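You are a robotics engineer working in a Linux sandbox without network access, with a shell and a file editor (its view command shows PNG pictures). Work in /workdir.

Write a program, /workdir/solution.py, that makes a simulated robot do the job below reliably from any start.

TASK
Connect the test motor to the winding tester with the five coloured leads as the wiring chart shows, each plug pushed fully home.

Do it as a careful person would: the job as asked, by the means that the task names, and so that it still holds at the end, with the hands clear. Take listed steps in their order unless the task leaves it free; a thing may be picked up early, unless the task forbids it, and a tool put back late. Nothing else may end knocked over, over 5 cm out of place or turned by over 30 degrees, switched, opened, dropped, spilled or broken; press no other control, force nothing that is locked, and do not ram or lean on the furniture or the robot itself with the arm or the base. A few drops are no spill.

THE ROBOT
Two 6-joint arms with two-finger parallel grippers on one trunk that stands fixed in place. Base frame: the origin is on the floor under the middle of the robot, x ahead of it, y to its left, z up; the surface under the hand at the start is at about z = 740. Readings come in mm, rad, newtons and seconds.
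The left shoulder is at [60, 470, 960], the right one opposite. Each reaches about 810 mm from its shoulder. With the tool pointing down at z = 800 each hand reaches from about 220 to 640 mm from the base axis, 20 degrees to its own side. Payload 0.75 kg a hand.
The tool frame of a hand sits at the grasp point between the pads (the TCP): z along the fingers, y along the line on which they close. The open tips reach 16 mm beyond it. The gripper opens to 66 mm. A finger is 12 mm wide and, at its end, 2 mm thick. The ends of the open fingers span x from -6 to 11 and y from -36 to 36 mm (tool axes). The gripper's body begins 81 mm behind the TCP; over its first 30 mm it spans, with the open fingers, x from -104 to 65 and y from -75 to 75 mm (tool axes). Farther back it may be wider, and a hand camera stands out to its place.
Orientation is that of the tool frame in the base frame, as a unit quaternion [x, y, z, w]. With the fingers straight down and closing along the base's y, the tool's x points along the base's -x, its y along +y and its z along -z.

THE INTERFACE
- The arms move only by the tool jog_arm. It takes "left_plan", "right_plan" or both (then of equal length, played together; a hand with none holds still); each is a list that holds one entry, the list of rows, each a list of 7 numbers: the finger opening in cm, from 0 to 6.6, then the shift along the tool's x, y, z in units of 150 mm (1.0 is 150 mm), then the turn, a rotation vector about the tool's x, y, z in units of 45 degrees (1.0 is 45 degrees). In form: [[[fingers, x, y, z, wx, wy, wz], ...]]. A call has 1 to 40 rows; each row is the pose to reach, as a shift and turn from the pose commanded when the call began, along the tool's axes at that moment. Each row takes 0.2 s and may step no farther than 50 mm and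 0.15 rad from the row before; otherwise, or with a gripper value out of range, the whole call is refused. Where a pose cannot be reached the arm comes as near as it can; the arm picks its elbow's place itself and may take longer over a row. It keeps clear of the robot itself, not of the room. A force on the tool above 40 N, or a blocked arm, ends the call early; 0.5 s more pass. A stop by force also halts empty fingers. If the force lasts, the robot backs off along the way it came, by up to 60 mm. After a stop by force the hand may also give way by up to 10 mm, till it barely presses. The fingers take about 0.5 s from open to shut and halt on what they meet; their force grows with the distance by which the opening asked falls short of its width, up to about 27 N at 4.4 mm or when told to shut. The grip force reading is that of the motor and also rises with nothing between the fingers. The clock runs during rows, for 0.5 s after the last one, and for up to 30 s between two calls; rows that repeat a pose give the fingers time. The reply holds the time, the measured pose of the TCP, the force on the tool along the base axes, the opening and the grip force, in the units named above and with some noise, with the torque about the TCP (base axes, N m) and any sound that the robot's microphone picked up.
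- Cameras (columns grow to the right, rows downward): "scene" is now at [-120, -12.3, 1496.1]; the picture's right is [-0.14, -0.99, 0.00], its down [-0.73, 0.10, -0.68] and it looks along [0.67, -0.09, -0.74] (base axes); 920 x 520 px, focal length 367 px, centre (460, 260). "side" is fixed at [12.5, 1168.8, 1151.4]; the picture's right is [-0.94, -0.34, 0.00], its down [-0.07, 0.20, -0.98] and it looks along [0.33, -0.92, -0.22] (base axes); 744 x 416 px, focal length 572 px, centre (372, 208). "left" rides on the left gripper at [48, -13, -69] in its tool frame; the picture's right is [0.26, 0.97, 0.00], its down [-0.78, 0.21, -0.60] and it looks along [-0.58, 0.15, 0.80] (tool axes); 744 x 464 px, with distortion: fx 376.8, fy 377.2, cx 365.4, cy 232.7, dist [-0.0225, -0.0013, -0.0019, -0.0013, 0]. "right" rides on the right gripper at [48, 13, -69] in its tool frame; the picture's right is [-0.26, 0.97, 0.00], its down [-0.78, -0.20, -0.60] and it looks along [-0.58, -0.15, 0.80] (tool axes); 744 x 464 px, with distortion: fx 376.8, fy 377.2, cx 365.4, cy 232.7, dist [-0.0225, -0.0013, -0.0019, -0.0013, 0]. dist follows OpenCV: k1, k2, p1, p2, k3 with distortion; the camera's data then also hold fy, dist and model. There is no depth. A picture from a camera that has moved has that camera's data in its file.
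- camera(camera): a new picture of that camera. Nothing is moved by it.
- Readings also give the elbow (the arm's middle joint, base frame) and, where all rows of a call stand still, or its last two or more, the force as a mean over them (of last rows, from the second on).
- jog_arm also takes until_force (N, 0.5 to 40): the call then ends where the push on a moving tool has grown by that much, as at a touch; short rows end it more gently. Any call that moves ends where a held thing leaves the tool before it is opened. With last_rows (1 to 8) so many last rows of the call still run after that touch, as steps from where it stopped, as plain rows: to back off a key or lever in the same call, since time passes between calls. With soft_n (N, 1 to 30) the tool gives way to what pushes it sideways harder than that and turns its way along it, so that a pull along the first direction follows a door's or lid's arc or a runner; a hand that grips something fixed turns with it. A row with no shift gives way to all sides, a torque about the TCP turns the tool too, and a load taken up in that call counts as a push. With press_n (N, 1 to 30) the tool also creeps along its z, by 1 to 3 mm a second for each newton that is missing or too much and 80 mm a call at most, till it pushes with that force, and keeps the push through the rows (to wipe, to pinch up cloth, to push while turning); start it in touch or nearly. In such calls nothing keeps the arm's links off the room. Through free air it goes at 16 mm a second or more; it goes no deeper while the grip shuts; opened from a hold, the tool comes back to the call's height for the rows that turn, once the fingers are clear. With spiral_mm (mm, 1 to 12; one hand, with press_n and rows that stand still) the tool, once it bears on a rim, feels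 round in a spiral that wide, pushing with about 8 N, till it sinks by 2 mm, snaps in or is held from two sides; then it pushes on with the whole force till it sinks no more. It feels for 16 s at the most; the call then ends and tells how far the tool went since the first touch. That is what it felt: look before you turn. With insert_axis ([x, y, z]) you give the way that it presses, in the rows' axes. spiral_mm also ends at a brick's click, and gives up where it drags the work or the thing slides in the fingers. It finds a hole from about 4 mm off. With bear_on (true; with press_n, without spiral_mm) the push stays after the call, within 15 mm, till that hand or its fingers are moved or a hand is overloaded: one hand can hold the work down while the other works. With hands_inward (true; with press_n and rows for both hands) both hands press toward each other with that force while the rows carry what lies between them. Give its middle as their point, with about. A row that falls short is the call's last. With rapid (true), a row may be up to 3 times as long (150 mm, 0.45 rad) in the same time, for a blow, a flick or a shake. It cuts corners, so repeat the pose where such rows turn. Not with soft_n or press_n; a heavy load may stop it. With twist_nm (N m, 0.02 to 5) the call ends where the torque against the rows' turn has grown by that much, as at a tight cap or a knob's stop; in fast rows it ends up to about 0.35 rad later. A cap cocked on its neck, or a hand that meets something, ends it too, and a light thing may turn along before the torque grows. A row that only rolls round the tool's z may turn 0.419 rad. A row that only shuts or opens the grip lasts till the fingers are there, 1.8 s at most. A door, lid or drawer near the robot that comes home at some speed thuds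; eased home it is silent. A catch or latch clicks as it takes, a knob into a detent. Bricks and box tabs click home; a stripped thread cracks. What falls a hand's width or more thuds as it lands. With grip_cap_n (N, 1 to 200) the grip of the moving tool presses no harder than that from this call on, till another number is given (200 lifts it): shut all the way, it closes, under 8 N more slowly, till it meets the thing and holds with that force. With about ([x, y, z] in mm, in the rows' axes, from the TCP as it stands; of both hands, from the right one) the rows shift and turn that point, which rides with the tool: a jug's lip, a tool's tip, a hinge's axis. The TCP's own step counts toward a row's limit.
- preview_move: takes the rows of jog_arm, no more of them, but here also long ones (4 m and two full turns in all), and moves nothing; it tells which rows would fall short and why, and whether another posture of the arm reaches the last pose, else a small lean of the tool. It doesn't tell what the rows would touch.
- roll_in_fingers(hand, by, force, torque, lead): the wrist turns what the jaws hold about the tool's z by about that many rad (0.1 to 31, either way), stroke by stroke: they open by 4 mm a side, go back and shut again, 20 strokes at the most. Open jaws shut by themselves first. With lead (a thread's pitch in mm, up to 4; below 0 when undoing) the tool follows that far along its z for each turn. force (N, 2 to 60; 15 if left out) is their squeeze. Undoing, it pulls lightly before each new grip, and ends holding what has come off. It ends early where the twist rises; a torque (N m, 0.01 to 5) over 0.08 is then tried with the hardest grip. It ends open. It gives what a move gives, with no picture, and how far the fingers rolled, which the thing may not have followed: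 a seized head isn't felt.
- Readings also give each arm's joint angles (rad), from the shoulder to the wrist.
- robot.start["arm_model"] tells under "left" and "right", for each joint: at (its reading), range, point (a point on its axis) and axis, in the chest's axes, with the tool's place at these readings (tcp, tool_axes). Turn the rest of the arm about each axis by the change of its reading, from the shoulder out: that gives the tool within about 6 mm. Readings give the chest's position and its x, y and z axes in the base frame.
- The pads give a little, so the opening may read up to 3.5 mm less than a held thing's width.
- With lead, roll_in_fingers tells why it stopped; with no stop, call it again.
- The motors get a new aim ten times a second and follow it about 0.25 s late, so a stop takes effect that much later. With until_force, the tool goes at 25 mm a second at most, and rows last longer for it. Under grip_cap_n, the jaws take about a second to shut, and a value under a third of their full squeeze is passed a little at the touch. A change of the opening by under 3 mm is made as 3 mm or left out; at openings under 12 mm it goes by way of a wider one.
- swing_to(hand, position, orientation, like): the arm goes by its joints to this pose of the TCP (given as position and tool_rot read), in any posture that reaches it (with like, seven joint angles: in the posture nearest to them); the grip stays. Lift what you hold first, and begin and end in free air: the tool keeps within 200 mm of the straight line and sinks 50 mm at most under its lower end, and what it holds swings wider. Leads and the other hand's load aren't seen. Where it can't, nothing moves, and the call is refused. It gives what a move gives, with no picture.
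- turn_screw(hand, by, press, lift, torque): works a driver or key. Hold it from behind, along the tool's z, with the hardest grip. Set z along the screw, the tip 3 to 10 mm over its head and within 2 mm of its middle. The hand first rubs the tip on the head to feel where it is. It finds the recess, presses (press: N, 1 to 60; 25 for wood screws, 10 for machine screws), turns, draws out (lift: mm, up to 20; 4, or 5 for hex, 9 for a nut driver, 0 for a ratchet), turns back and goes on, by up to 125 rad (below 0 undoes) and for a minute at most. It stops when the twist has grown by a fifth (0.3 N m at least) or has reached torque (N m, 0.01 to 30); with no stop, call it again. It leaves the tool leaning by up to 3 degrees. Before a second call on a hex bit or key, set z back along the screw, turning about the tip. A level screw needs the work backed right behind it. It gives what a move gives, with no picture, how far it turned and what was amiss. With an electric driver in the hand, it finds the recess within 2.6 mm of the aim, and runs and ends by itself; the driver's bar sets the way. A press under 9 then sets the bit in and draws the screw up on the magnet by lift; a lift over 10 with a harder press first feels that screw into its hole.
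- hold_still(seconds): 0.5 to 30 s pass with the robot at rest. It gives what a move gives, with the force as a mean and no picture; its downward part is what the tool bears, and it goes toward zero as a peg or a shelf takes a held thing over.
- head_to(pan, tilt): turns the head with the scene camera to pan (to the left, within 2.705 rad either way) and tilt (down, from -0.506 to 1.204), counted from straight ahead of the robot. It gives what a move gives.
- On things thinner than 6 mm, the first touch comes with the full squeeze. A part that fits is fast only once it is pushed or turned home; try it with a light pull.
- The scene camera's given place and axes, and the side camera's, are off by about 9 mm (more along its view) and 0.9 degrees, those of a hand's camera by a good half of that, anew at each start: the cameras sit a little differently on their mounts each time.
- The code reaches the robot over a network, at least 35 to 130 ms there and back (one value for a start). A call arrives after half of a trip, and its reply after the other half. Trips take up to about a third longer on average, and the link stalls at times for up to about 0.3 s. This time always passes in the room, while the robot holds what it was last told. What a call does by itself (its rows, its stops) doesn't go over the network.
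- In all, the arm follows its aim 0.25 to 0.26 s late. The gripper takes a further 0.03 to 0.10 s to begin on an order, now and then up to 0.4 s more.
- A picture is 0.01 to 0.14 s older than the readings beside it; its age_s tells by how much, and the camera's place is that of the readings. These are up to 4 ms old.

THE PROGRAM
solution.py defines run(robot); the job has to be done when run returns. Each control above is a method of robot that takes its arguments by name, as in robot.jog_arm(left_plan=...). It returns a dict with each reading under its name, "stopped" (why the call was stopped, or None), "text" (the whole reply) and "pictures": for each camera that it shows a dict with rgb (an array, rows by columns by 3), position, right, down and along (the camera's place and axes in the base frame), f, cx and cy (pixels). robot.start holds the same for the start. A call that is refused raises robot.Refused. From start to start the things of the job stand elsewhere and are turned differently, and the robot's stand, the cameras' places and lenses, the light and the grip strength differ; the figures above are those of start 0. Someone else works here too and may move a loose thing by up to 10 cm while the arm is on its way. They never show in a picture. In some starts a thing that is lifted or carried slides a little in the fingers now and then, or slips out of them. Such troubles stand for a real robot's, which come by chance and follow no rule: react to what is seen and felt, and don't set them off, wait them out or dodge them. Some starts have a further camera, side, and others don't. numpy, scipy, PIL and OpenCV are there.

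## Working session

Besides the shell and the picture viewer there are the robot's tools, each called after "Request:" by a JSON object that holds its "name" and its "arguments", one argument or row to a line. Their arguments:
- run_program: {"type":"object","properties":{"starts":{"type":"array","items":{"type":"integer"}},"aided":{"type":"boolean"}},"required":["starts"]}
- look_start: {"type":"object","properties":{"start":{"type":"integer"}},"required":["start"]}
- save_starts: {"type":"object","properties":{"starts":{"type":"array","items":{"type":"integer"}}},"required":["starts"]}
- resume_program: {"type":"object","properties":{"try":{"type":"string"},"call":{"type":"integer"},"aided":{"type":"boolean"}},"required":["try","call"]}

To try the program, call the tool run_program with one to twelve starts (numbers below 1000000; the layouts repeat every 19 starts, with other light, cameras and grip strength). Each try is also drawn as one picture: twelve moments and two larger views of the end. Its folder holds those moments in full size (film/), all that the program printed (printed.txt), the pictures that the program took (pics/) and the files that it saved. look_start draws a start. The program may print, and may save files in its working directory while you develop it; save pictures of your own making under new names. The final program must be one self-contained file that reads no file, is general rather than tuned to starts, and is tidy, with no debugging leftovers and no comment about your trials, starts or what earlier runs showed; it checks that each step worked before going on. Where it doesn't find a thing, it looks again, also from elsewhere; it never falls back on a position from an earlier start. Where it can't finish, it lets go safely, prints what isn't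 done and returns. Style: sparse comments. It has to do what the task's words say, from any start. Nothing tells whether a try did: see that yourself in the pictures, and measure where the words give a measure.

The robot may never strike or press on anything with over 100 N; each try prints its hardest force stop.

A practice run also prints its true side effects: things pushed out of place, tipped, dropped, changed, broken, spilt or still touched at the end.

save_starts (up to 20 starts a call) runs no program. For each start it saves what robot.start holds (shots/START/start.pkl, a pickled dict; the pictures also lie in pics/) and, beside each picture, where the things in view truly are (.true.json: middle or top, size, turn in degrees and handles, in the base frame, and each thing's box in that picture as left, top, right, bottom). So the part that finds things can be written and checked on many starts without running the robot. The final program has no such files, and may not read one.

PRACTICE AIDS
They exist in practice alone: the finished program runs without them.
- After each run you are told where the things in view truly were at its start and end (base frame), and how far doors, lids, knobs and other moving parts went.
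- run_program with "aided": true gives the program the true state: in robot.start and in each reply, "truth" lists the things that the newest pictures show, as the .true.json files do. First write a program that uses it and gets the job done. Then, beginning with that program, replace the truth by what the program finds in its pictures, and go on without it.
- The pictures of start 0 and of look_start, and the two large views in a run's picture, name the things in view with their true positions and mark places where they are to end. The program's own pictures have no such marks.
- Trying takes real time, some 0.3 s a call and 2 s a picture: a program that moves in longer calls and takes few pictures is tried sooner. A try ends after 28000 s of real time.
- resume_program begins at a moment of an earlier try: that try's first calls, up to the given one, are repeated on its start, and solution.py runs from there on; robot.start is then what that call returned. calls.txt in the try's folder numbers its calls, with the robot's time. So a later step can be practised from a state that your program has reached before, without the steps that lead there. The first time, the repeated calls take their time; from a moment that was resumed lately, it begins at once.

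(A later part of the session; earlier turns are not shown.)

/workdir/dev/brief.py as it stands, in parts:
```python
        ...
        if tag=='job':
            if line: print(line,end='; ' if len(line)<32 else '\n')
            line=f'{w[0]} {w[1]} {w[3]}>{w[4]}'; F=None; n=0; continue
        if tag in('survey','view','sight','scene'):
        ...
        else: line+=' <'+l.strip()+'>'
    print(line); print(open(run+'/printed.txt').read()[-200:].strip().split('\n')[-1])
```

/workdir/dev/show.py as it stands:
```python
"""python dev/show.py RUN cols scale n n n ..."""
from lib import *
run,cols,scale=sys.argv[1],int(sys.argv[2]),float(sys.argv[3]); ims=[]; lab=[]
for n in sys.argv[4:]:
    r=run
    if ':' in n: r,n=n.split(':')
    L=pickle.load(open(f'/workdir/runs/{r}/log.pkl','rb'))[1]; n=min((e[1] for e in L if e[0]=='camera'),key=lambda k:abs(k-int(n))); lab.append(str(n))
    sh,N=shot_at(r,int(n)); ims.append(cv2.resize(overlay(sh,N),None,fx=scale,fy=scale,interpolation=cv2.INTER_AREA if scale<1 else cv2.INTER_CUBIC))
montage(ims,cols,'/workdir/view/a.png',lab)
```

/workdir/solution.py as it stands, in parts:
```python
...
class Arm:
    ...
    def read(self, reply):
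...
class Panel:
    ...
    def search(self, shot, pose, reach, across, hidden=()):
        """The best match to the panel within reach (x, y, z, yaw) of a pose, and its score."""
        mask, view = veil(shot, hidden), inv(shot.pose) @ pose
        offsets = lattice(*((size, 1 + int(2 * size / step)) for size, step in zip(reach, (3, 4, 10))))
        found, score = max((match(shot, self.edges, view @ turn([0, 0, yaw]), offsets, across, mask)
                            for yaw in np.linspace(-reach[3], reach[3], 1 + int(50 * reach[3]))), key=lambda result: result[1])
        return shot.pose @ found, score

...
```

Request:
{"name": "run_program", "arguments": {
  "starts": [31,33,22,24,26,30,32,34,35,36,37,20]
}}

```text
start 31: the program ran to its end; ended at 749 s after 676 calls; force stops 0; side effects: none; picture: runs/028_start31/film.png
truly, at the start (base frame, mm): red test lead middle [398.0, -108.0, 743.0]; red plug middle [367.0, 210.0, 747.0], turned 18.0 degrees; red plug middle [399.0, -429.0, 747.0], turned 1.0 degrees; yellow test lead middle [355.0, 20.0, 743.0]; yellow plug middle [415.0, 334.0, 747.0], turned -10.0 degrees; yellow plug middle [303.0, -296.0, 747.0], turned -9.0 degrees; blue test lead middle [374.0, 34.0, 744.0]; blue plug middle [309.0, 346.0, 747.0], turned 10.0 degrees; blue plug middle [430.0, -281.0, 747.0], turned 12.0 degrees; black test lead middle [486.0, -2.0, 743.0]; black plug middle [503.0, 318.0, 747.0], turned -3.0 degrees; black plug middle [469.0, -322.0, 747.0], turned -3.0 degrees; green test lead middle [342.0, 11.0, 744.0]; green plug middle [373.0, 322.0, 747.0], turned -17.0 degrees; green plug middle [361.0, -306.0, 747.0], turned -1.0 degrees; winding tester middle [613.0, 101.0, 802.0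], turned -80.0 degrees
truly, at the end (base frame, mm): red test lead middle [373.0, -31.0, 755.0]; red plug middle [501.0, 163.0, 782.0], turned -80.0 degrees; red plug middle [520.0, -127.0, 782.0], turned 85.0 degrees; yellow test lead middle [352.0, 7.0, 760.0]; yellow plug middle [508.0, 123.0, 782.0], turned -80.0 degrees; yellow plug middle [524.0, -87.0, 782.0], turned 84.0 degrees; blue test lead middle [362.0, -37.0, 757.0]; blue plug middle [515.0, 84.0, 782.0], turned -80.0 degrees; blue plug middle [512.0, -207.0, 782.0], turned 84.0 degrees; black test lead middle [373.0, -65.0, 760.0]; black plug middle [522.0, 44.0, 782.0], turned -80.0 degrees; black plug middle [507.0, -247.0, 782.0], turned -84.0 degrees; green test lead middle [370.0, -32.0, 762.0]; green plug middle [529.0, 5.0, 782.0], turned -80.0 degrees; green plug middle [516.0, -167.0, 782.0], turned 85.0 degrees; thumb nut middle [355.0, 450.0, 747.0], turned -90.0 degrees
All ten plugs are home.

start 33: the program ran to its end; ended at 753 s after 688 calls; force stops 0; side effects: none; picture: runs/028_start33/film.png
truly, at the start (base frame, mm): red test lead middle [399.0, 58.0, 743.0]; red plug middle [348.0, 374.0, 747.0], turned 9.0 degrees; red plug middle [454.0, -257.0, 747.0], turned 3.0 degrees; yellow test lead middle [288.0, 29.0, 743.0]; yellow plug middle [282.0, 344.0, 747.0], turned 0.0 degrees; yellow plug middle [312.0, -286.0, 747.0], turned 7.0 degrees; blue test lead middle [432.0, -98.0, 744.0]; blue plug middle [427.0, 218.0, 747.0], turned 1.0 degrees; blue plug middle [436.0, -416.0, 747.0], turned 1.0 degrees; black test lead middle [494.0, -75.0, 743.0]; black plug middle [517.0, 245.0, 747.0], turned -4.0 degrees; black plug middle [472.0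, -395.0, 747.0], turned -4.0 degrees; green test lead middle [296.0, -38.0, 745.0]; green plug middle [335.0, 277.0, 747.0], turned -3.0 degrees; green plug middle [266.0, -355.0, 747.0], turned -4.0 degrees; winding tester middle [637.0, 56.0, 802.0], turned -99.0 degrees
truly, at the end (base frame, mm): red test lead middle [399.0, 9.0, 755.0]; red plug middle [551.0, 150.0, 782.0], turned -99.0 degrees; red plug middle [528.0, -195.0, 782.0], turned 82.0 degrees; yellow test lead middle [384.0, 9.0, 757.0]; yellow plug middle [545.0, 111.0, 782.0], turned -99.0 degrees; yellow plug middle [535.0, -155.0, 782.0], turned 81.0 degrees; blue test lead middle [380.0, -100.0, 757.0]; blue plug middle [539.0, 71.0, 782.0], turned -99.0 degrees; blue plug middle [516.0, -274.0, 782.0], turned 82.0 degrees; black test lead middle [387.0, -99.0, 750.0]; black plug middle [509.0, 161.0, 747.0], turned -38.0 degrees; black plug middle [510.0, -313.0, 782.0], turned 81.0 degrees; green test lead middle [365.0, -88.0, 759.0]; green plug middle [527.0, -8.0, 782.0], turned -99.0 degrees; green plug middle [522.0, -234.0, 782.0], turned 82.0 degrees; thumb nut middle [355.0, 450.0, 747.0], turned -90.0 degrees
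T: the arm was stopped
T: the arm was stopped
T: the arm was stopped
T: the arm was stopped
T: the arm was stopped
T: the arm was stopped
T: the arm was stopped
T: the arm was stopped
Not done: black to tester T

start 22: the program ran to its end; ended at 649 s after 599 calls; force stops 0; side effects: none; picture: runs/028_start22/film.png
truly, at the start (base frame, mm): red test lead middle [381.0, 121.0, 743.0]; red plug middle [402.0, 441.0, 747.0], turned -4.0 degrees; red plug middle [360.0, -199.0, 747.0], turned -4.0 degrees; yellow test lead middle [289.0, 95.0, 743.0]; yellow plug middle [302.0, 415.0, 747.0], turned -2.0 degrees; yellow plug middle [275.0, -225.0, 747.0], turned -2.0 degrees; blue test lead middle [411.0, 3.0, 743.0]; blue plug middle [408.0, 324.0, 747.0], turned 0.0 degrees; blue plug middle [413.0, -317.0, 747.0], turned 0.0 degrees; black test lead middle [474.0, 45.0, 743.0]; black plug middle [465.0, 365.0, 747.0], turned 2.0 degrees; black plug middle [484.0, -276.0, 747.0], turned 2.0 degrees; green test lead middle [310.0, 13.0, 743.0]; green plug middle [340.0, 332.0, 747.0], turned -5.0 degrees; green plug middle [280.0, -306.0, 747.0], turned -5.0 degrees; winding tester middle [618.0, 220.0, 802.0], turned -98.0 degrees
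truly, at the end (base frame, mm): red test lead middle [391.0, 92.0, 755.0]; red plug middle [530.0, 312.0, 782.0], turned -97.0 degrees; red plug middle [489.0, -66.0, 782.0], turned 91.0 degrees; yellow test lead middle [354.0, 121.0, 757.0]; yellow plug middle [525.0, 273.0, 782.0], turned -98.0 degrees; yellow plug middle [488.0, -26.0, 782.0], turned 91.0 degrees; blue test lead middle [368.0, 58.0, 754.0]; blue plug middle [520.0, 233.0, 782.0], turned -98.0 degrees; blue plug middle [491.0, -146.0, 782.0], turned 91.0 degrees; black test lead middle [371.0, 30.0, 755.0]; black plug middle [514.0, 193.0, 782.0], turned -98.0 degrees; black plug middle [492.0, -186.0, 782.0], turned 91.0 degrees; green test lead middle [347.0, 59.0, 755.0]; green plug middle [509.0, 154.0, 782.0], turned -98.0 degrees; green plug middle [490.0, -106.0, 782.0], turned 91.0 degrees; thumb nut middle [355.0, 550.0, 747.0], turned -90.0 degrees
All ten plugs are home.

start 24: the program ran to its end; ended at 803 s after 728 calls; force stops 0; side effects: none; picture: runs/028_start24/film.png
truly, at the start (base frame, mm): red test lead middle [387.0, 9.0, 743.0]; red plug middle [384.0, 330.0, 747.0], turned 1.0 degrees; red plug middle [390.0, -311.0, 747.0], turned 1.0 degrees; yellow test lead middle [299.0, 4.0, 743.0]; yellow plug middle [301.0, 324.0, 747.0], turned 0.0 degrees; yellow plug middle [296.0, -317.0, 747.0], turned 0.0 degrees; blue test lead middle [443.0, 14.0, 743.0]; blue plug middle [436.0, 335.0, 747.0], turned 1.0 degrees; blue plug middle [450.0, -306.0, 747.0], turned 1.0 degrees; black test lead middle [503.0, -39.0, 743.0]; black plug middle [490.0, 282.0, 747.0], turned 2.0 degrees; black plug middle [515.0, -359.0, 747.0], turned 2.0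 degrees; green test lead middle [337.0, -33.0, 743.0]; green plug middle [341.0, 288.0, 747.0], turned -1.0 degrees; green plug middle [334.0, -353.0, 747.0], turned -1.0 degrees; test motor middle [618.0, -144.0, 810.0], turned -74.0 degrees
truly, at the end (base frame, mm): red test lead middle [368.0, 4.0, 757.0]; red plug middle [517.0, 205.0, 782.0], turned 133.0 degrees; red plug middle [507.0, -134.0, 782.0], turned 106.0 degrees; yellow test lead middle [361.0, -11.0, 760.0]; yellow plug middle [525.0, 166.0, 782.0], turned -79.0 degrees; yellow plug middle [496.0, -95.0, 782.0], turned 106.0 degrees; blue test lead middle [390.0, -45.0, 759.0]; blue plug middle [532.0, 126.0, 782.0], turned -79.0 degrees; blue plug middle [528.0, -211.0, 782.0], turned -74.0 degrees; black test lead middle [401.0, -107.0, 756.0]; black plug middle [540.0, 87.0, 782.0], turned -79.0 degrees; black plug middle [539.0, -249.0, 782.0], turned 106.0 degrees; green test lead middle [379.0, -47.0, 758.0]; green plug middle [547.0, 48.0, 782.0], turned -79.0 degrees; green plug middle [517.0, -172.0, 782.0], turned 106.0 degrees; thumb nut middle [355.0, 500.0, 747.0], turned -90.0 degrees
PTC: the black plug has slid in the fingers
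V: socket V cannot be seen
All ten plugs are home.

start 26: the program ran to its end; ended at 671 s after 596 calls; force stops 0; side effects: none; picture: runs/028_start26/film.png
truly, at the start (base frame, mm): red test lead middle [362.0, 48.0, 743.0]; red plug middle [412.0, 364.0, 747.0], turned -9.0 degrees; red plug middle [311.0, -269.0, 747.0], turned -9.0 degrees; yellow test lead middle [279.0, -112.0, 743.0]; yellow plug middle [270.0, 202.0, 747.0], turned 6.0 degrees; yellow plug middle [284.0, -428.0, 747.0], turned -12.0 degrees; blue test lead middle [419.0, -49.0, 743.0]; blue plug middle [430.0, 271.0, 747.0], turned -2.0 degrees; blue plug middle [408.0, -370.0, 747.0], turned -2.0 degrees; black test lead middle [468.0, 7.0, 743.0]; black plug middle [475.0, 328.0, 747.0], turned -1.0 degrees; black plug middle [462.0, -313.0, 747.0], turned -1.0 degrees; green test lead middle [291.0, -9.0, 744.0]; green plug middle [294.0, 307.0, 747.0], turned -1.0 degrees; green plug middle [259.0, -320.0, 747.0], turned -9.0 degrees
truly, at the end (base frame, mm): red test lead middle [368.0, 19.0, 756.0]; red plug middle [515.0, 204.0, 782.0], turned -87.0 degrees; red plug middle [508.0, -153.0, 782.0], turned 85.0 degrees; yellow test lead middle [360.0, 13.0, 758.0]; yellow plug middle [517.0, 165.0, 782.0], turned -87.0 degrees; yellow plug middle [511.0, -114.0, 782.0], turned 85.0 degrees; blue test lead middle [369.0, -67.0, 754.0]; blue plug middle [519.0, 125.0, 782.0], turned -87.0 degrees; blue plug middle [501.0, -233.0, 782.0], turned 85.0 degrees; black test lead middle [370.0, -63.0, 755.0]; black plug middle [521.0, 85.0, 782.0], turned -87.0 degrees; black plug middle [497.0, -273.0, 782.0], turned 85.0 degrees; green test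 lead middle [360.0, -29.0, 760.0]; green plug middle [523.0, 45.0, 782.0], turned -87.0 degrees; green plug middle [504.0, -193.0, 782.0], turned 85.0 degrees; thumb nut middle [355.0, 450.0, 747.0], turned -90.0 degrees
All ten plugs are home.

start 30: the program ran to its end; ended at 943 s after 857 calls; force stops 0; side effects: none; picture: runs/028_start30/film.png
truly, at the start (base frame, mm): red test lead middle [378.0, 31.0, 743.0]; red plug middle [367.0, 352.0, 747.0], turned 2.0 degrees; red plug middle [389.0, -289.0, 747.0], turned 2.0 degrees; yellow test lead middle [346.0, -89.0, 743.0]; yellow plug middle [301.0, 229.0, 747.0], turned 8.0 degrees; yellow plug middle [391.0, -406.0, 747.0], turned 8.0 degrees; blue test lead middle [440.0, -33.0, 743.0]; blue plug middle [437.0, 287.0, 747.0], turned 0.0 degrees; blue plug middle [442.0, -353.0, 747.0], turned 0.0 degrees; black test lead middle [479.0, -75.0, 743.0]; black plug middle [474.0, 245.0, 747.0], turned 1.0 degrees; black plug middle [484.0, -396.0, 747.0], turned 1.0 degrees; green test lead middle [296.0, 8.0, 743.0]; green plug middle [264.0, 326.0, 747.0], turned 6.0 degrees; green plug middle [327.0, -311.0, 747.0], turned 6.0 degrees; winding tester middle [618.0, 86.0, 802.0], turned -87.0 degrees
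truly, at the end (base frame, mm): red test lead middle [368.0, -21.0, 756.0]; red plug middle [515.0, 161.0, 782.0], turned -87.0 degrees; red plug middle [512.0, -196.0, 782.0], turned 84.0 degrees; yellow test lead middle [357.0, -22.0, 757.0]; yellow plug middle [517.0, 121.0, 782.0], turned -87.0 degrees; yellow plug middle [517.0, -156.0, 782.0], turned 84.0 degrees; blue test lead middle [377.0, -120.0, 756.0]; blue plug middle [519.0, 81.0, 782.0], turned -87.0 degrees; blue plug middle [503.0, -275.0, 782.0], turned 84.0 degrees; black test lead middle [371.0, -138.0, 756.0]; black plug middle [521.0, 41.0, 782.0], turned -87.0 degrees; black plug middle [498.0, -315.0, 782.0], turned 84.0 degrees; green test lead middle [363.0, -70.0, 759.0]; green plug middle [523.0, 1.0, 782.0], turned -87.0 degrees; green plug middle [507.0, -235.0, 782.0], turned 84.0 degrees; thumb nut middle [355.0, 450.0, 747.0], turned -90.0 degrees
L2: the yellow plug has slid in the fingers
L1: the red plug has slid in the fingers
W: the blue plug has slid in the fingers
All ten plugs are home.

start 32: the program ran to its end; ended at 846 s after 737 calls; force stops 1, the hardest at 41 N; side effects: none; picture: runs/028_start32/film.png
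truly, at the start (base frame, mm): red test lead middle [381.0, 83.0, 744.0]; red plug middle [373.0, 403.0, 747.0], turned 0.0 degrees; red plug middle [391.0, -237.0, 747.0], turned 2.0 degrees; yellow test lead middle [269.0, 78.0, 743.0]; yellow plug middle [272.0, 399.0, 747.0], turned -1.0 degrees; yellow plug middle [266.0, -242.0, 747.0], turned -1.0 degrees; blue test lead middle [369.0, 202.0, 743.0]; blue plug middle [421.0, 518.0, 747.0], turned -11.0 degrees; blue plug middle [311.0, -112.0, 747.0], turned -11.0 degrees; black test lead middle [485.0, 112.0, 743.0]; black plug middle [477.0, 433.0, 747.0], turned 1.0 degrees; black plug middle [493.0, -208.0, 747.0], turned 1.0 degrees; green test lead middle [347.0, 167.0, 743.0]; green plug middle [326.0, 483.0, 747.0], turned 5.0 degrees; green plug middle [364.0, -149.0, 747.0], turned 0.0 degrees; test motor middle [635.0, -62.0, 810.0], turned -95.0 degrees
truly, at the end (base frame, mm): red test lead middle [396.0, 107.0, 757.0]; red plug middle [535.0, 305.0, 782.0], turned -85.0 degrees; red plug middle [534.0, -13.0, 782.0], turned 85.0 degrees; yellow test lead middle [380.0, 115.0, 758.0]; yellow plug middle [539.0, 266.0, 782.0], turned -85.0 degrees; yellow plug middle [538.0, 27.0, 782.0], turned 85.0 degrees; blue test lead middle [384.0, 85.0, 757.0]; blue plug middle [543.0, 226.0, 782.0], turned -85.0 degrees; blue plug middle [527.0, -92.0, 782.0], turned 85.0 degrees; black test lead middle [386.0, 57.0, 758.0]; black plug middle [546.0, 186.0, 782.0], turned -85.0 degrees; black plug middle [524.0, -132.0, 782.0], turned 86.0 degrees; green test lead middle [383.0, 86.0, 757.0]; green plug middle [550.0, 146.0, 782.0], turned -85.0 degrees; green plug middle [531.0, -53.0, 782.0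], turned 85.0 degrees; varnish pot middle [390.0, -575.0, 767.0], turned -90.0 degrees
V: socket V is out of reach
PTC: the arm was stopped
V: the motor is not where it was
All ten plugs are home.

start 34: the program ran to its end; ended at 738 s after 680 calls; force stops 0; side effects: none; picture: runs/028_start34/film.png
truly, at the start (base frame, mm): red test lead middle [377.0, 11.0, 743.0]; red plug middle [372.0, 331.0, 747.0], turned 1.0 degrees; red plug middle [382.0, -309.0, 747.0], turned 1.0 degrees; yellow test lead middle [274.0, 71.0, 743.0]; yellow plug middle [257.0, 391.0, 747.0], turned 3.0 degrees; yellow plug middle [291.0, -249.0, 747.0], turned 3.0 degrees; blue test lead middle [388.0, 102.0, 744.0]; blue plug middle [421.0, 418.0, 747.0], turned -5.0 degrees; blue plug middle [364.0, -213.0, 747.0], turned 8.0 degrees; black test lead middle [505.0, 48.0, 743.0]; black plug middle [523.0, 368.0, 747.0], turned -3.0 degrees; black plug middle [487.0, -272.0, 747.0], turned -3.0 degrees; green test lead middle [310.0, -34.0, 743.0]; green plug middle [312.0, 286.0, 747.0], turned 0.0 degrees; green plug middle [308.0, -355.0, 747.0], turned 0.0 degrees; test motor middle [608.0, -149.0, 810.0], turned -87.0 degrees
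truly, at the end (base frame, mm): red test lead middle [388.0, 39.0, 754.0]; red plug middle [539.0, 239.0, 782.0], turned -88.0 degrees; red plug middle [501.0, -114.0, 782.0], turned 93.0 degrees; yellow test lead middle [363.0, 62.0, 756.0]; yellow plug middle [540.0, 199.0, 782.0], turned -88.0 degrees; yellow plug middle [499.0, -74.0, 782.0], turned 93.0 degrees; blue test lead middle [377.0, -2.0, 755.0]; blue plug middle [541.0, 159.0, 782.0], turned -88.0 degrees; blue plug middle [505.0, -194.0, 782.0], turned 93.0 degrees; black test lead middle [384.0, -29.0, 758.0]; black plug middle [543.0, 119.0, 782.0], turned -88.0 degrees; black plug middle [507.0, -234.0, 782.0], turned 93.0 degrees; green test lead middle [364.0, -16.0, 757.0]; green plug middle [544.0, 79.0, 782.0], turned -88.0 degrees; green plug middle [503.0, -154.0, 782.0], turned 93.0 degrees; thumb nut middle [355.0, 500.0, 747.0], turned -90.0 degrees
PTC: the arm was stopped
All ten plugs are home.

start 35: the program ran to its end; ended at 1101 s after 958 calls; force stops 0; side effects: none; picture: runs/028_start35/film.png
truly, at the start (base frame, mm): red test lead middle [459.0, -30.0, 743.0]; red plug middle [471.0, 291.0, 747.0], turned -1.0 degrees; red plug middle [456.0, -351.0, 747.0], turned 2.0 degrees; yellow test lead middle [279.0, -81.0, 743.0]; yellow plug middle [278.0, 240.0, 747.0], turned 0.0 degrees; yellow plug middle [279.0, -401.0, 747.0], turned 0.0 degrees; blue test lead middle [484.0, -113.0, 743.0]; blue plug middle [446.0, 206.0, 747.0], turned 6.0 degrees; blue plug middle [525.0, -430.0, 747.0], turned 7.0 degrees; black test lead middle [491.0, -123.0, 745.0]; black plug middle [490.0, 181.0, 747.0], turned 22.0 degrees; black plug middle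 [480.0, -431.0, 747.0], turned 13.0 degrees; green test lead middle [340.0, -105.0, 743.0]; green plug middle [321.0, 215.0, 747.0], turned 4.0 degrees; green plug middle [360.0, -425.0, 747.0], turned 4.0 degrees; winding tester middle [621.0, 10.0, 802.0], turned -84.0 degrees
truly, at the end (base frame, mm): red test lead middle [396.0, -43.0, 763.0]; red plug middle [514.0, 80.0, 782.0], turned -85.0 degrees; red plug middle [529.0, -214.0, 782.0], turned 90.0 degrees; yellow test lead middle [363.0, -99.0, 759.0]; yellow plug middle [518.0, 40.0, 782.0], turned -84.0 degrees; yellow plug middle [530.0, -174.0, 782.0], turned 90.0 degrees; blue test lead middle [434.0, -122.0, 755.0]; blue plug middle [522.0, 1.0, 782.0], turned -85.0 degrees; blue plug middle [518.0, -397.0, 747.0], turned -169.0 degrees; black test lead middle [417.0, -160.0, 761.0]; black plug middle [526.0, -39.0, 782.0], turned -85.0 degrees; black plug middle [529.0, -334.0, 782.0], turned -90.0 degrees; green test lead middle [373.0, -128.0, 758.0]; green plug middle [529.0, -79.0, 782.0], turned -85.0 degrees; green plug middle [529.0, -254.0, 782.0], turned 90.0 degrees; thumb nut middle [355.0, 400.0, 747.0], turned -90.0 degrees
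W: the arm was stopped
W: the arm was stopped
PTC: the black plug sits badly in the fingers
T: the black plug has slid in the fingers
T: the black plug has slid in the fingers
W: the arm was stopped
W: the arm was stopped
W: the arm was stopped
W: the arm was stopped
W: the arm was stopped
W: the arm was stopped
Not done: blue to motor W

start 36: the program ran to its end; ended at 659 s after 621 calls; force stops 0; side effects: none; picture: runs/028_start36/film.png
truly, at the start (base frame, mm): red test lead middle [327.0, 69.0, 743.0]; red plug middle [294.0, 386.0, 747.0], turned 6.0 degrees; red plug middle [366.0, -247.0, 747.0], turned 8.0 degrees; yellow test lead middle [268.0, -22.0, 743.0]; yellow plug middle [277.0, 299.0, 747.0], turned -2.0 degrees; yellow plug middle [260.0, -342.0, 747.0], turned -2.0 degrees; blue test lead middle [432.0, 51.0, 743.0]; blue plug middle [447.0, 369.0, 747.0], turned -16.0 degrees; blue plug middle [439.0, -270.0, 747.0], turned -1.0 degrees; black test lead middle [478.0, -67.0, 743.0]; black plug middle [458.0, 241.0, 747.0], turned 19.0 degrees; black plug middle [460.0, -381.0, 747.0], turned 1.0 degrees; green test lead middle [323.0, 15.0, 744.0]; green plug middle [353.0, 332.0, 747.0], turned 1.0 degrees; green plug middle [310.0, -304.0, 747.0], turned -5.0 degrees; test motor middle [599.0, -172.0, 810.0], turned -89.0 degrees
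truly, at the end (base frame, mm): red test lead middle [352.0, 48.0, 756.0]; red plug middle [502.0, 228.0, 782.0], turned -84.0 degrees; red plug middle [494.0, -134.0, 782.0], turned 91.0 degrees; yellow test lead middle [345.0, 22.0, 758.0]; yellow plug middle [506.0, 188.0, 782.0], turned -84.0 degrees; yellow plug middle [494.0, -94.0, 782.0], turned 91.0 degrees; blue test lead middle [362.0, -27.0, 759.0]; blue plug middle [511.0, 149.0, 782.0], turned -84.0 degrees; blue plug middle [496.0, -214.0, 782.0], turned -90.0 degrees; black test lead middle [370.0, -87.0, 754.0]; black plug middle [515.0, 109.0, 782.0], turned -84.0 degrees; black plug middle [496.0, -254.0, 782.0], turned 91.0 degrees; green test lead middle [359.0, -6.0, 760.0]; green plug middle [520.0, 69.0, 782.0], turned -84.0 degrees; green plug middle [495.0, -174.0, 782.0], turned 91.0 degrees; thumb nut middle [355.0, 500.0, 747.0], turned -90.0 degrees
All ten plugs are home.

start 37: the program ran to its end; ended at 788 s after 729 calls; force stops 0; side effects: none; picture: runs/028_start37/film.png
truly, at the start (base frame, mm): red test lead middle [377.0, -20.0, 743.0]; red plug middle [370.0, 300.0, 747.0], turned 1.0 degrees; red plug middle [385.0, -341.0, 747.0], turned 2.0 degrees; yellow test lead middle [274.0, 90.0, 743.0]; yellow plug middle [291.0, 410.0, 747.0], turned -3.0 degrees; yellow plug middle [256.0, -230.0, 747.0], turned -3.0 degrees; blue test lead middle [480.0, 112.0, 743.0]; blue plug middle [521.0, 430.0, 747.0], turned -7.0 degrees; blue plug middle [408.0, -199.0, 747.0], turned -24.0 degrees; black test lead middle [446.0, 0.0, 743.0]; black plug middle [455.0, 320.0, 747.0], turned -2.0 degrees; black plug middle [437.0, -320.0, 747.0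], turned -4.0 degrees; green test lead middle [347.0, 164.0, 743.0]; green plug middle [367.0, 484.0, 747.0], turned -4.0 degrees; green plug middle [327.0, -156.0, 747.0], turned -4.0 degrees; winding tester middle [603.0, 175.0, 802.0], turned -95.0 degrees
truly, at the end (base frame, mm): red test lead middle [360.0, 96.0, 755.0]; red plug middle [511.0, 264.0, 782.0], turned -95.0 degrees; red plug middle [505.0, -55.0, 782.0], turned 84.0 degrees; yellow test lead middle [347.0, 93.0, 761.0]; yellow plug middle [508.0, 224.0, 782.0], turned -95.0 degrees; yellow plug middle [509.0, -15.0, 782.0], turned 84.0 degrees; blue test lead middle [356.0, 50.0, 757.0]; blue plug middle [504.0, 184.0, 782.0], turned -95.0 degrees; blue plug middle [497.0, -135.0, 782.0], turned 98.0 degrees; black test lead middle [368.0, 17.0, 754.0]; black plug middle [501.0, 145.0, 782.0], turned -95.0 degrees; black plug middle [493.0, -175.0, 782.0], turned 85.0 degrees; green test lead middle [344.0, 53.0, 758.0]; green plug middle [497.0, 105.0, 782.0], turned -95.0 degrees; green plug middle [501.0, -95.0, 782.0], turned 84.0 degrees; thumb nut middle [355.0, 550.0, 747.0], turned -90.0 degrees
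W: the blue plug sits badly in the fingers
All ten plugs are home.

start 20: the program ran to its end; ended at 694 s after 639 calls; force stops 0; side effects: none; picture: runs/028_start20/film.png
truly, at the start (base frame, mm): red test lead middle [336.0, 92.0, 743.0]; red plug middle [322.0, 407.0, 747.0], turned -6.0 degrees; red plug middle [365.0, -224.0, 747.0], turned 4.0 degrees; yellow test lead middle [266.0, -58.0, 743.0]; yellow plug middle [267.0, 263.0, 747.0], turned 0.0 degrees; yellow plug middle [265.0, -378.0, 747.0], turned 0.0 degrees; blue test lead middle [425.0, 2.0, 743.0]; blue plug middle [404.0, 322.0, 747.0], turned 4.0 degrees; blue plug middle [445.0, -318.0, 747.0], turned 4.0 degrees; black test lead middle [471.0, -18.0, 743.0]; black plug middle [458.0, 303.0, 747.0], turned 2.0 degrees; black plug middle [484.0, -338.0, 747.0], turned 2.0 degrees; green test lead middle [318.0, 12.0, 744.0]; green plug middle [352.0, 326.0, 747.0], turned -9.0 degrees; green plug middle [321.0, -305.0, 747.0], turned -2.0 degrees; winding tester middle [600.0, 147.0, 802.0], turned -85.0 degrees
truly, at the end (base frame, mm): red test lead middle [360.0, 60.0, 756.0]; red plug middle [494.0, 218.0, 782.0], turned -85.0 degrees; red plug middle [536.0, -92.0, 782.0], turned 76.0 degrees; yellow test lead middle [360.0, 40.0, 760.0]; yellow plug middle [498.0, 178.0, 782.0], turned -85.0 degrees; yellow plug middle [545.0, -53.0, 782.0], turned 76.0 degrees; blue test lead middle [368.0, -19.0, 757.0]; blue plug middle [501.0, 139.0, 782.0], turned -86.0 degrees; blue plug middle [517.0, -170.0, 782.0], turned -104.0 degrees; black test lead middle [360.0, -63.0, 755.0]; black plug middle [504.0, 99.0, 782.0], turned -85.0 degrees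; black plug middle [507.0, -209.0, 782.0], turned 76.0 degrees; green test lead middle [361.0, 11.0, 758.0]; green plug middle [508.0, 59.0, 782.0], turned -85.0 degrees; green plug middle [526.0, -131.0, 782.0], turned 76.0 degrees; thumb nut middle [355.0, 500.0, 747.0], turned -90.0 degrees
All ten plugs are home.
```

```bash
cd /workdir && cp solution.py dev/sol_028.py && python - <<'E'
s=open('dev/brief.py').read()
s=s.replace("""            if line: print(line,end='; ' if len(line)<32 else '\\n')""","""            if line and (ALL or re.search('<|bias|MISS|VIEW|held|\\|.*\\||lag[6-9]|n[2-9]\\d|out[1-9]|out-[1-9]|None',line)): print(line)""")
s=s.replace('def vec','ALL="-a" in sys.argv\ndef vec',1).replace("    print(line); print(open","    print(open")
open('dev/brief.py','w').write(s)
E
python dev/brief.py 028 | cut -c1-260
```

```text
== 028_start20
All ten plugs are home.
== 028_start22
All ten plugs are home.
== 028_start24
282 r black>PTC shift@284 <311 r trouble the black plug has slid in the fingers>
432 r yellow>V <453 r trouble socket V cannot be seen>
All ten plugs are home.
== 028_start26
All ten plugs are home.
== 028_start30
97 l blue>L3 held x2.0 z-3.6 p1 g14.4 |4 SNAP F9 lag36 n7 out-0.21
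263 l yellow>L2 <288 l trouble the yellow plug has slid in the fingers>
427 l red>L1 held x2.6 z-1.9 p6 g14.4 |5 bias[0. -0.1 -0.6] <497 l trouble the red plug has slid in the fingers>
511 l red>L1 |4 bias[0. -0.1 -0.5] SNAP F15 lag45 n19 out-0.11
647 r black>PTC shift@649 held x0.9 z-1.4 p8 g14.4 |4 SNAP F17 lag32 n13 out0.49
730 r blue>W shift@732 <760 r trouble the blue plug has slid in the fingers>
All ten plugs are home.
== 028_start31
396 l yellow>L2 held x0.0 z-2.6 p4 g14.7 |4 SNAP F9 lag34 n9 out-0.02
All ten plugs are home.
== 028_start32
88 r yellow>V VIEW0.53/101@107 <107 r trouble socket V is out of reach>
123 r black>PTC shift@125 <None stopped in row 1 (right hand): the held thing@150> <150 r trouble the arm was stopped>
215 r yellow>V VIEW0.52/96@234 <234 r trouble the motor is not where it was>
251 l yellow>L2 shift@253 <None stopped in row 1 (left hand): the force on@263> |4 SNAP F7 lag20 n7 out-0.27
All ten plugs are home.
== 028_start33
342 l black>T MISS@346 <short None@353> <353 l trouble the arm was stopped>
357 l black>T <short None@358> <358 l trouble the arm was stopped>
638 l black>T <short None@639> <639 l trouble the arm was stopped>
643 l black>T <short None@644> <644 l trouble the arm was stopped>
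648 l black>T <short None@649> <649 l trouble the arm was stopped>
653 l black>T <short None@654> <654 l trouble the arm was stopped>
658 l black>T <short None@659> <659 l trouble the arm was stopped>
663 l black>T <short None@664> <664 l trouble the arm was stopped>
Not done: black to tester T
== 028_start34
178 r black>PTC shift@180 shift@201 <None stopped in row 3 (right hand): the held thing@227> <227 r trouble the arm was stopped>
All ten plugs are home.
== 028_start35
25 r blue>W shift@27 <39 r trouble the arm was stopped>
52 r blue>W shift@54 <65 r trouble the arm was stopped>
150 r black>PTC shift@152 shift@176 <203 r trouble the black plug sits badly in the fingers>
447 l black>T shift@449 <478 l trouble the black plug has slid in the fingers>
491 l black>T shift@493 <521 l trouble the black plug has slid in the fingers>
588 r green>PE |4 bias[-0. -0. 0.7] |7 SNAP F9 lag23 n8 out0.21
655 l black>T shift@657 |4 SNAP F11 lag61 n8 out-0.11
783 r blue>W shift@785 <798 r trouble the arm was stopped>
810 r blue>W shift@812 <824 r trouble the arm was stopped>
836 r blue>W shift@838 <851 r trouble the arm was stopped>
863 r blue>W shift@865 <877 r trouble the arm was stopped>
889 r blue>W shift@891 <903 r trouble the arm was stopped>
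915 r blue>W shift@917 <929 r trouble the arm was stopped>
Not done: blue to motor W
== 028_start36
All ten plugs are home.
== 028_start37
339 l green>E |7 bias[-0. 0.1 0.7] |12 SNAP F9 lag30 n7 out0.12
527 r blue>W shift@529 <556 r trouble the blue plug sits badly in the fingers>
All ten plugs are home./workdir/dev/brief.py:11: SyntaxWarning: invalid escape sequence '\|'
  if line and (ALL or re.search('<|bias|MISS|VIEW|held|\|.*\||lag[6-9]|n[2-9]\d|out[1-9]|out-[1-9]|None',line)): print(line)
```

```bash
cd /workdir && sed -i "s/re.search('<|bias/re.search(r'<|bias/" dev/brief.py; N(){ echo "== $1"; awk -v a=$2 -v b=$3 '$1>=a && $1<=b' runs/028_start$1/notes.txt | cut -c1-${4:-150}; }; N 33 300 358; N 35 20 42; N 32 100 110; N 32 140 152 330; N 32 251 266 330; N 34 215 228 330; N 24 445 455
```

```text
== 33
301 l feel red 0.83/85 [-2.1  0.1  0.8] [ 5. -5.  1.] gap 14.6
301 l aim 0.94/141 [-11.4   5.6  -2.3] L1
301 l bias [0. 0. 0.]
303 l feel red 0.85/88 [-2.2 -0.   0.7] [ 5. -5.  1.] gap 14.6
303 l aim 0.94/155 [-6.9  1.8 -1.5] L1
305 l feel red 0.83/86 [-2.2 -0.1  0.7] [ 5. -4.  1.] gap 14.6
305 l aim 0.92/160 [-3.5 -1.5 -1.1] L1
307 l feel red 0.82/84 [-2.2 -0.1  0.6] [ 4. -4.  1.] gap 14.6
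307 l aim 0.91/160 [-1.3 -1.8 -0.2] L1
309 l feel red 0.85/88 [-2.2 -0.   0.7] [ 5. -4.  1.] gap 14.6
309 l aim 0.94/149 [-10.4  -0.3  -2.7] L1
311 l feel red 0.89/92 [-2.1 -0.   0.5] [ 5. -4.  1.] gap 14.6
311 l aim 0.94/157 [-7.5 -0.7 -1.5] L1
313 l feel red 0.87/90 [-2.2 -0.1  0.7] [ 5. -4.  1.] gap 14.6
313 l aim 0.90/158 [-4.9 -0.2 -0.3] L1
315 l feel red 0.81/83 [-2.2 -0.1  0.6] [ 4. -4.  1.] gap 14.6
315 l aim 0.91/158 [-2.2  0.2  0.1] L1
316 l press force 0.00 lag 12.82 F [-4.  2.  3.]
317 l feel red 0.83/86 [-2.2 -0.1  0.7] [ 4. -4.  1.] gap 14.6
317 l aim 0.89/157 [-0.7 -0.5  0.4] L1
318 l press force 0.00 lag 13.41 F [-3.  2.  1.]
319 l feel red 0.86/89 [-2.3 -0.1  0.7] [ 4. -3.  1.] gap 14.6
319 l aim 0.92/164 [ 0.5 -0.5 -0. ] L1
320 l press force 0.00 lag 14.20 F [-4.  2.  0.]
321 l feel red 0.87/90 [-2.2 -0.1  0.8] [ 5. -4.  1.] gap 14.6
321 l aim 0.90/160 [ 1.  -0.1 -0.4] L1
322 l press force 1.50 lag 16.46 F [-5.  4. -0.]
323 l feel red 0.80/82 [-2.2 -0.1  1. ] [ 5. -4.  1.] gap 14.6
323 l aim 0.90/156 [ 1.9 -0.2 -1. ] L1
324 l press force 1.50 lag 16.53 F [-4.  2.  2.]
325 l feel red 0.83/86 [-2.3 -0.1  1.2] [ 5. -3.  1.] gap 14.6
325 l aim 0.88/152 [ 2.6 -0.1 -1.1] L1
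326 l press force 1.50 lag 16.59 F [-3.  2.  1.]
327 l feel red 0.84/87 [-2.3 -0.1  1.3] [ 5. -4.  1.] gap 14.6
327 l aim 0.90/155 [ 3.9 -0.1 -1.1] L1
328 l press force 3.00 lag 16.91 F [-1.  1.  0.]
329 l feel red 0.81/83 [-2.3 -0.1  1.4] [ 5. -4.  1.] gap 14.6
329 l aim 0.91/163 [11.4 -0.2 -1.2] L1
330 l press force 5.00 lag 21.61 F [-7.  4. -0.]
331 l feel red 0.73/75 [-2.5 -0.1  1.5] [ 5. -5.  1.] gap 14.6
331 l aim 0.83/150 [13.6 -0.4 -1.9] L1
332    !! snap None
332 l press force 7.00 lag 24.07 F [-6.  2. -2.]
333 l feel red 0.63/64 [-2.1 -0.1  1.5] [ 5. -5.  1.] gap 14.6
333 l aim 0.64/96 [19.6 -0.  -1.9] L1
338 l view 0.82/275 roll 0.00 panel [553.  77. 774.] -13
338 l check red 0.66/97 out 0.12 tint 1.00
339 l job black T set()
341 l sight black score 0.61 plug [517. 183. 749.] 72 0.32/47
341 l size {'blue': 3}
342 l job black T set()
344 l sight black score 0.65 plug [504. 165. 744.] 52 0.56/83
346 l sight black score 0.57 plug [527. 176. 752.] 52 None
348 l survey black score 0.41 plug [432. 560. 745.] 54
350 l survey black score 0.65 plug [429. 496. 745.] -156
352 l survey black score 0.76 plug [150. 429. 745.] -96
353    !! short None
353 l trouble the arm was stopped
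357 l job black T set()
358    !! short None
358 l trouble the arm was stopped
== 35
21 r survey red score 0.99 plug [ 471. -362.  745.] -90
21 r survey yellow score 0.99 plug [ 296. -413.  745.] -90
21 r survey blue score 0.99 plug [ 545. -444.  745.] -84
21 r survey black score 0.91 plug [ 499. -444.  745.] -78
21 r survey green score 0.99 plug [ 377. -437.  745.] -84
22 r job blue W set()
24 r sight blue score 1.00 plug [ 545. -444.  745.] -84 0.88/127
24 r size {None: 3}
25 r job blue W set()
27 r sight blue score 1.00 plug [ 532. -440.  749.] -82 0.83/122
27 r ground [22. 22.] gap_to 0.00
27 r shift plug [ 533. -439.  749.] -82 place [ 537. -429.  749.] -20 grasp [-17.  -7.  14.] -4
30 r sight blue score 0.99 plug [ 533. -439.  749.] -82 0.85/104
32 r sight blue score 1.00 plug [ 527. -433.  750.] -81 0.88/107
34 r down [ 0.1 -3.   5. ] F [-2. -0.  2.]
35 r down [ 0.6 -1.4  1.2] F [-3. -0.  2.]
36 r down [ 0.7 -0.2  0. ] F [-4. -0.  5.]
39 r feel blue 0.60/50 [0.4 0.4 1.5] [-26. -25.  -6.] gap 12.8
39 r trouble the arm was stopped
41 r down [ 1.2 -4.7  4.1] F [-1. -1.  1.]
42 r down [-0.9  0.3  2.2] F [-3. -0.  0.]
== 32
102 r feel yellow 0.90/94 [0.3 0.1 0.1] [-2. -0.  0.] gap 14.7
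105 r view 0.66/150 roll 0.44 panel [544. -58. 782.] -6
107 r view 0.53/101 roll 0.61 panel [548. -16. 780.] -7
107 r trouble socket V is out of reach
== 32
144 r sight black score 0.93 plug [ 487. -177.  745.] -50 0.89/126
145 r down [1.4 0.6 6.9] F [ 3.  3. -2.]
146 r down [ 0.6 -1.4  0.1] F [0. 0. 1.]
149 r feel black 0.46/46 [-1.3 -2.7 -3.1] [-19.   1.  -0.] gap 16.1
150    !! None stopped in row 1 (right hand): the held thing left the tool; the commanded pose is now the measured one
150 r trouble the arm was stopped
== 32
251 l job yellow L2 set()
253 l sight yellow score 0.99 plug [275. 384. 747.] 74 0.95/139
253 l ground [22. 22.] gap_to 195.17
253 l shift plug [276. 384. 748.] 74 place [280. 382. 748.] 90 grasp [-13.   0.  10.] 0
256 l sight yellow score 0.99 plug [276. 384. 748.] 74 0.88/127
258 l sight yellow score 0.81 plug [254. 375. 748.] 73 0.85/126
260 l down [ 1.5 -1.2  5.9] F [-2.  0.  1.]
261 l down [ 1.2 -0.3  1.9] F [0. 0. 2.]
262 l down [ 1.2 -0.3  0.4] F [-1.  4. 14.]
263    !! None stopped in row 1 (left hand): the force on the tool passed its limit at 41 N (the readings are from after the stop); the commanded pose is now the measured one
265 l feel yellow 0.73/63 [-7.6  0.1 10.5] [-27. -44.  -9.] gap 12.9
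== 34
216 r down [0.1 0.6 6.7] F [ 1. -0.  1.]
217 r down [-1.1 -0.8  1.4] F [-3. -2.  1.]
218 r down [-1.3 -0.5  0.2] F [-2. -3.  4.]
223 r sight black score 0.65 plug [ 437. -283.  747.] -40 0.75/101
224 r down [-2.4  3.   9.4] F [ 1.  2. -3.]
225 r down [-1.2  3.7  8.4] F [-3.  3. 12.]
227    !! None stopped in row 3 (right hand): the held thing left the tool; the commanded pose is now the measured one
227 r trouble the arm was stopped
== 24
446 r feel yellow 0.88/99 [ 1.   0.2 -0.3] [ 4. -1.  1.] gap 14.4
449 r view 0.69/169 roll -0.00 panel [ 533. -167.  781.] 15
449 r feel yellow 0.90/99 [ 0.9  0.  -0.1] [ 4. -2.  0.] gap 14.4
451 r feel yellow 0.89/98 [ 0.9  0.  -0.1] [ 4. -2.  0.] gap 14.4
451 r aim 0.74/37 [-18.4  -1.   45. ] V
453 r feel yellow 0.94/103 [ 0.9 -0.  -0.3] [ 4. -2.  0.] gap 14.4
453 r aim 0.04/1 [-11.7   0.6  -1.5] V
453 r trouble socket V cannot be seen
```

```bash
cd /workdir && grep " r view" runs/028_start32/notes.txt | head -20; cd dev && python show.py 028_start32 3 0.7 105 107 232 234 028_start24:451 028_start24:453 028_start33:341 028_start33:344 028_start33:346
```

```text
11 r view 0.83/279 roll -0.00 panel [546. -44. 781.] -3
105 r view 0.66/150 roll 0.44 panel [544. -58. 782.] -6
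107 r view 0.53/101 roll 0.61 panel [548. -16. 780.] -7
174 r view 0.62/203 roll -0.00 panel [553.  24. 780.] -7
176 r view 0.81/255 roll -0.00 panel [549. -18. 782.] -7
178 r view 0.75/242 roll -0.00 panel [546. -57. 782.] -6
211 r view 0.74/241 roll -0.00 panel [548. -57. 781.] -6
232 r view 0.60/147 roll 0.44 panel [547. -57. 781.] -6
234 r view 0.52/96 roll 0.61 panel [548. -15. 780.] -7
387 r view 0.80/272 roll -0.00 panel [549. -44. 781.] -3
407 r view 0.81/259 roll -0.00 panel [544. -58. 782.] -6
438 r view 0.79/255 roll -0.00 panel [544. -57. 782.] -7
459 r view 0.81/258 roll -0.00 panel [545. -58. 782.] -6
492 r view 0.78/255 roll -0.00 panel [546. -57. 781.] -6
625 r view 0.77/154 roll 0.44 panel [546. -57. 782.] -6
656 r view 0.79/162 roll 0.44 panel [544. -56. 781.] -6
677 r view 0.78/214 roll 0.17 panel [544. -55. 780.] -6
714 r view 0.76/219 roll 0.17 panel [544. -57. 781.] -7
728 r view 0.72/237 roll -0.00 panel [544. -57. 782.] -7
730 r view 0.77/183 roll 0.26 panel [547. -58. 782.] -7
```

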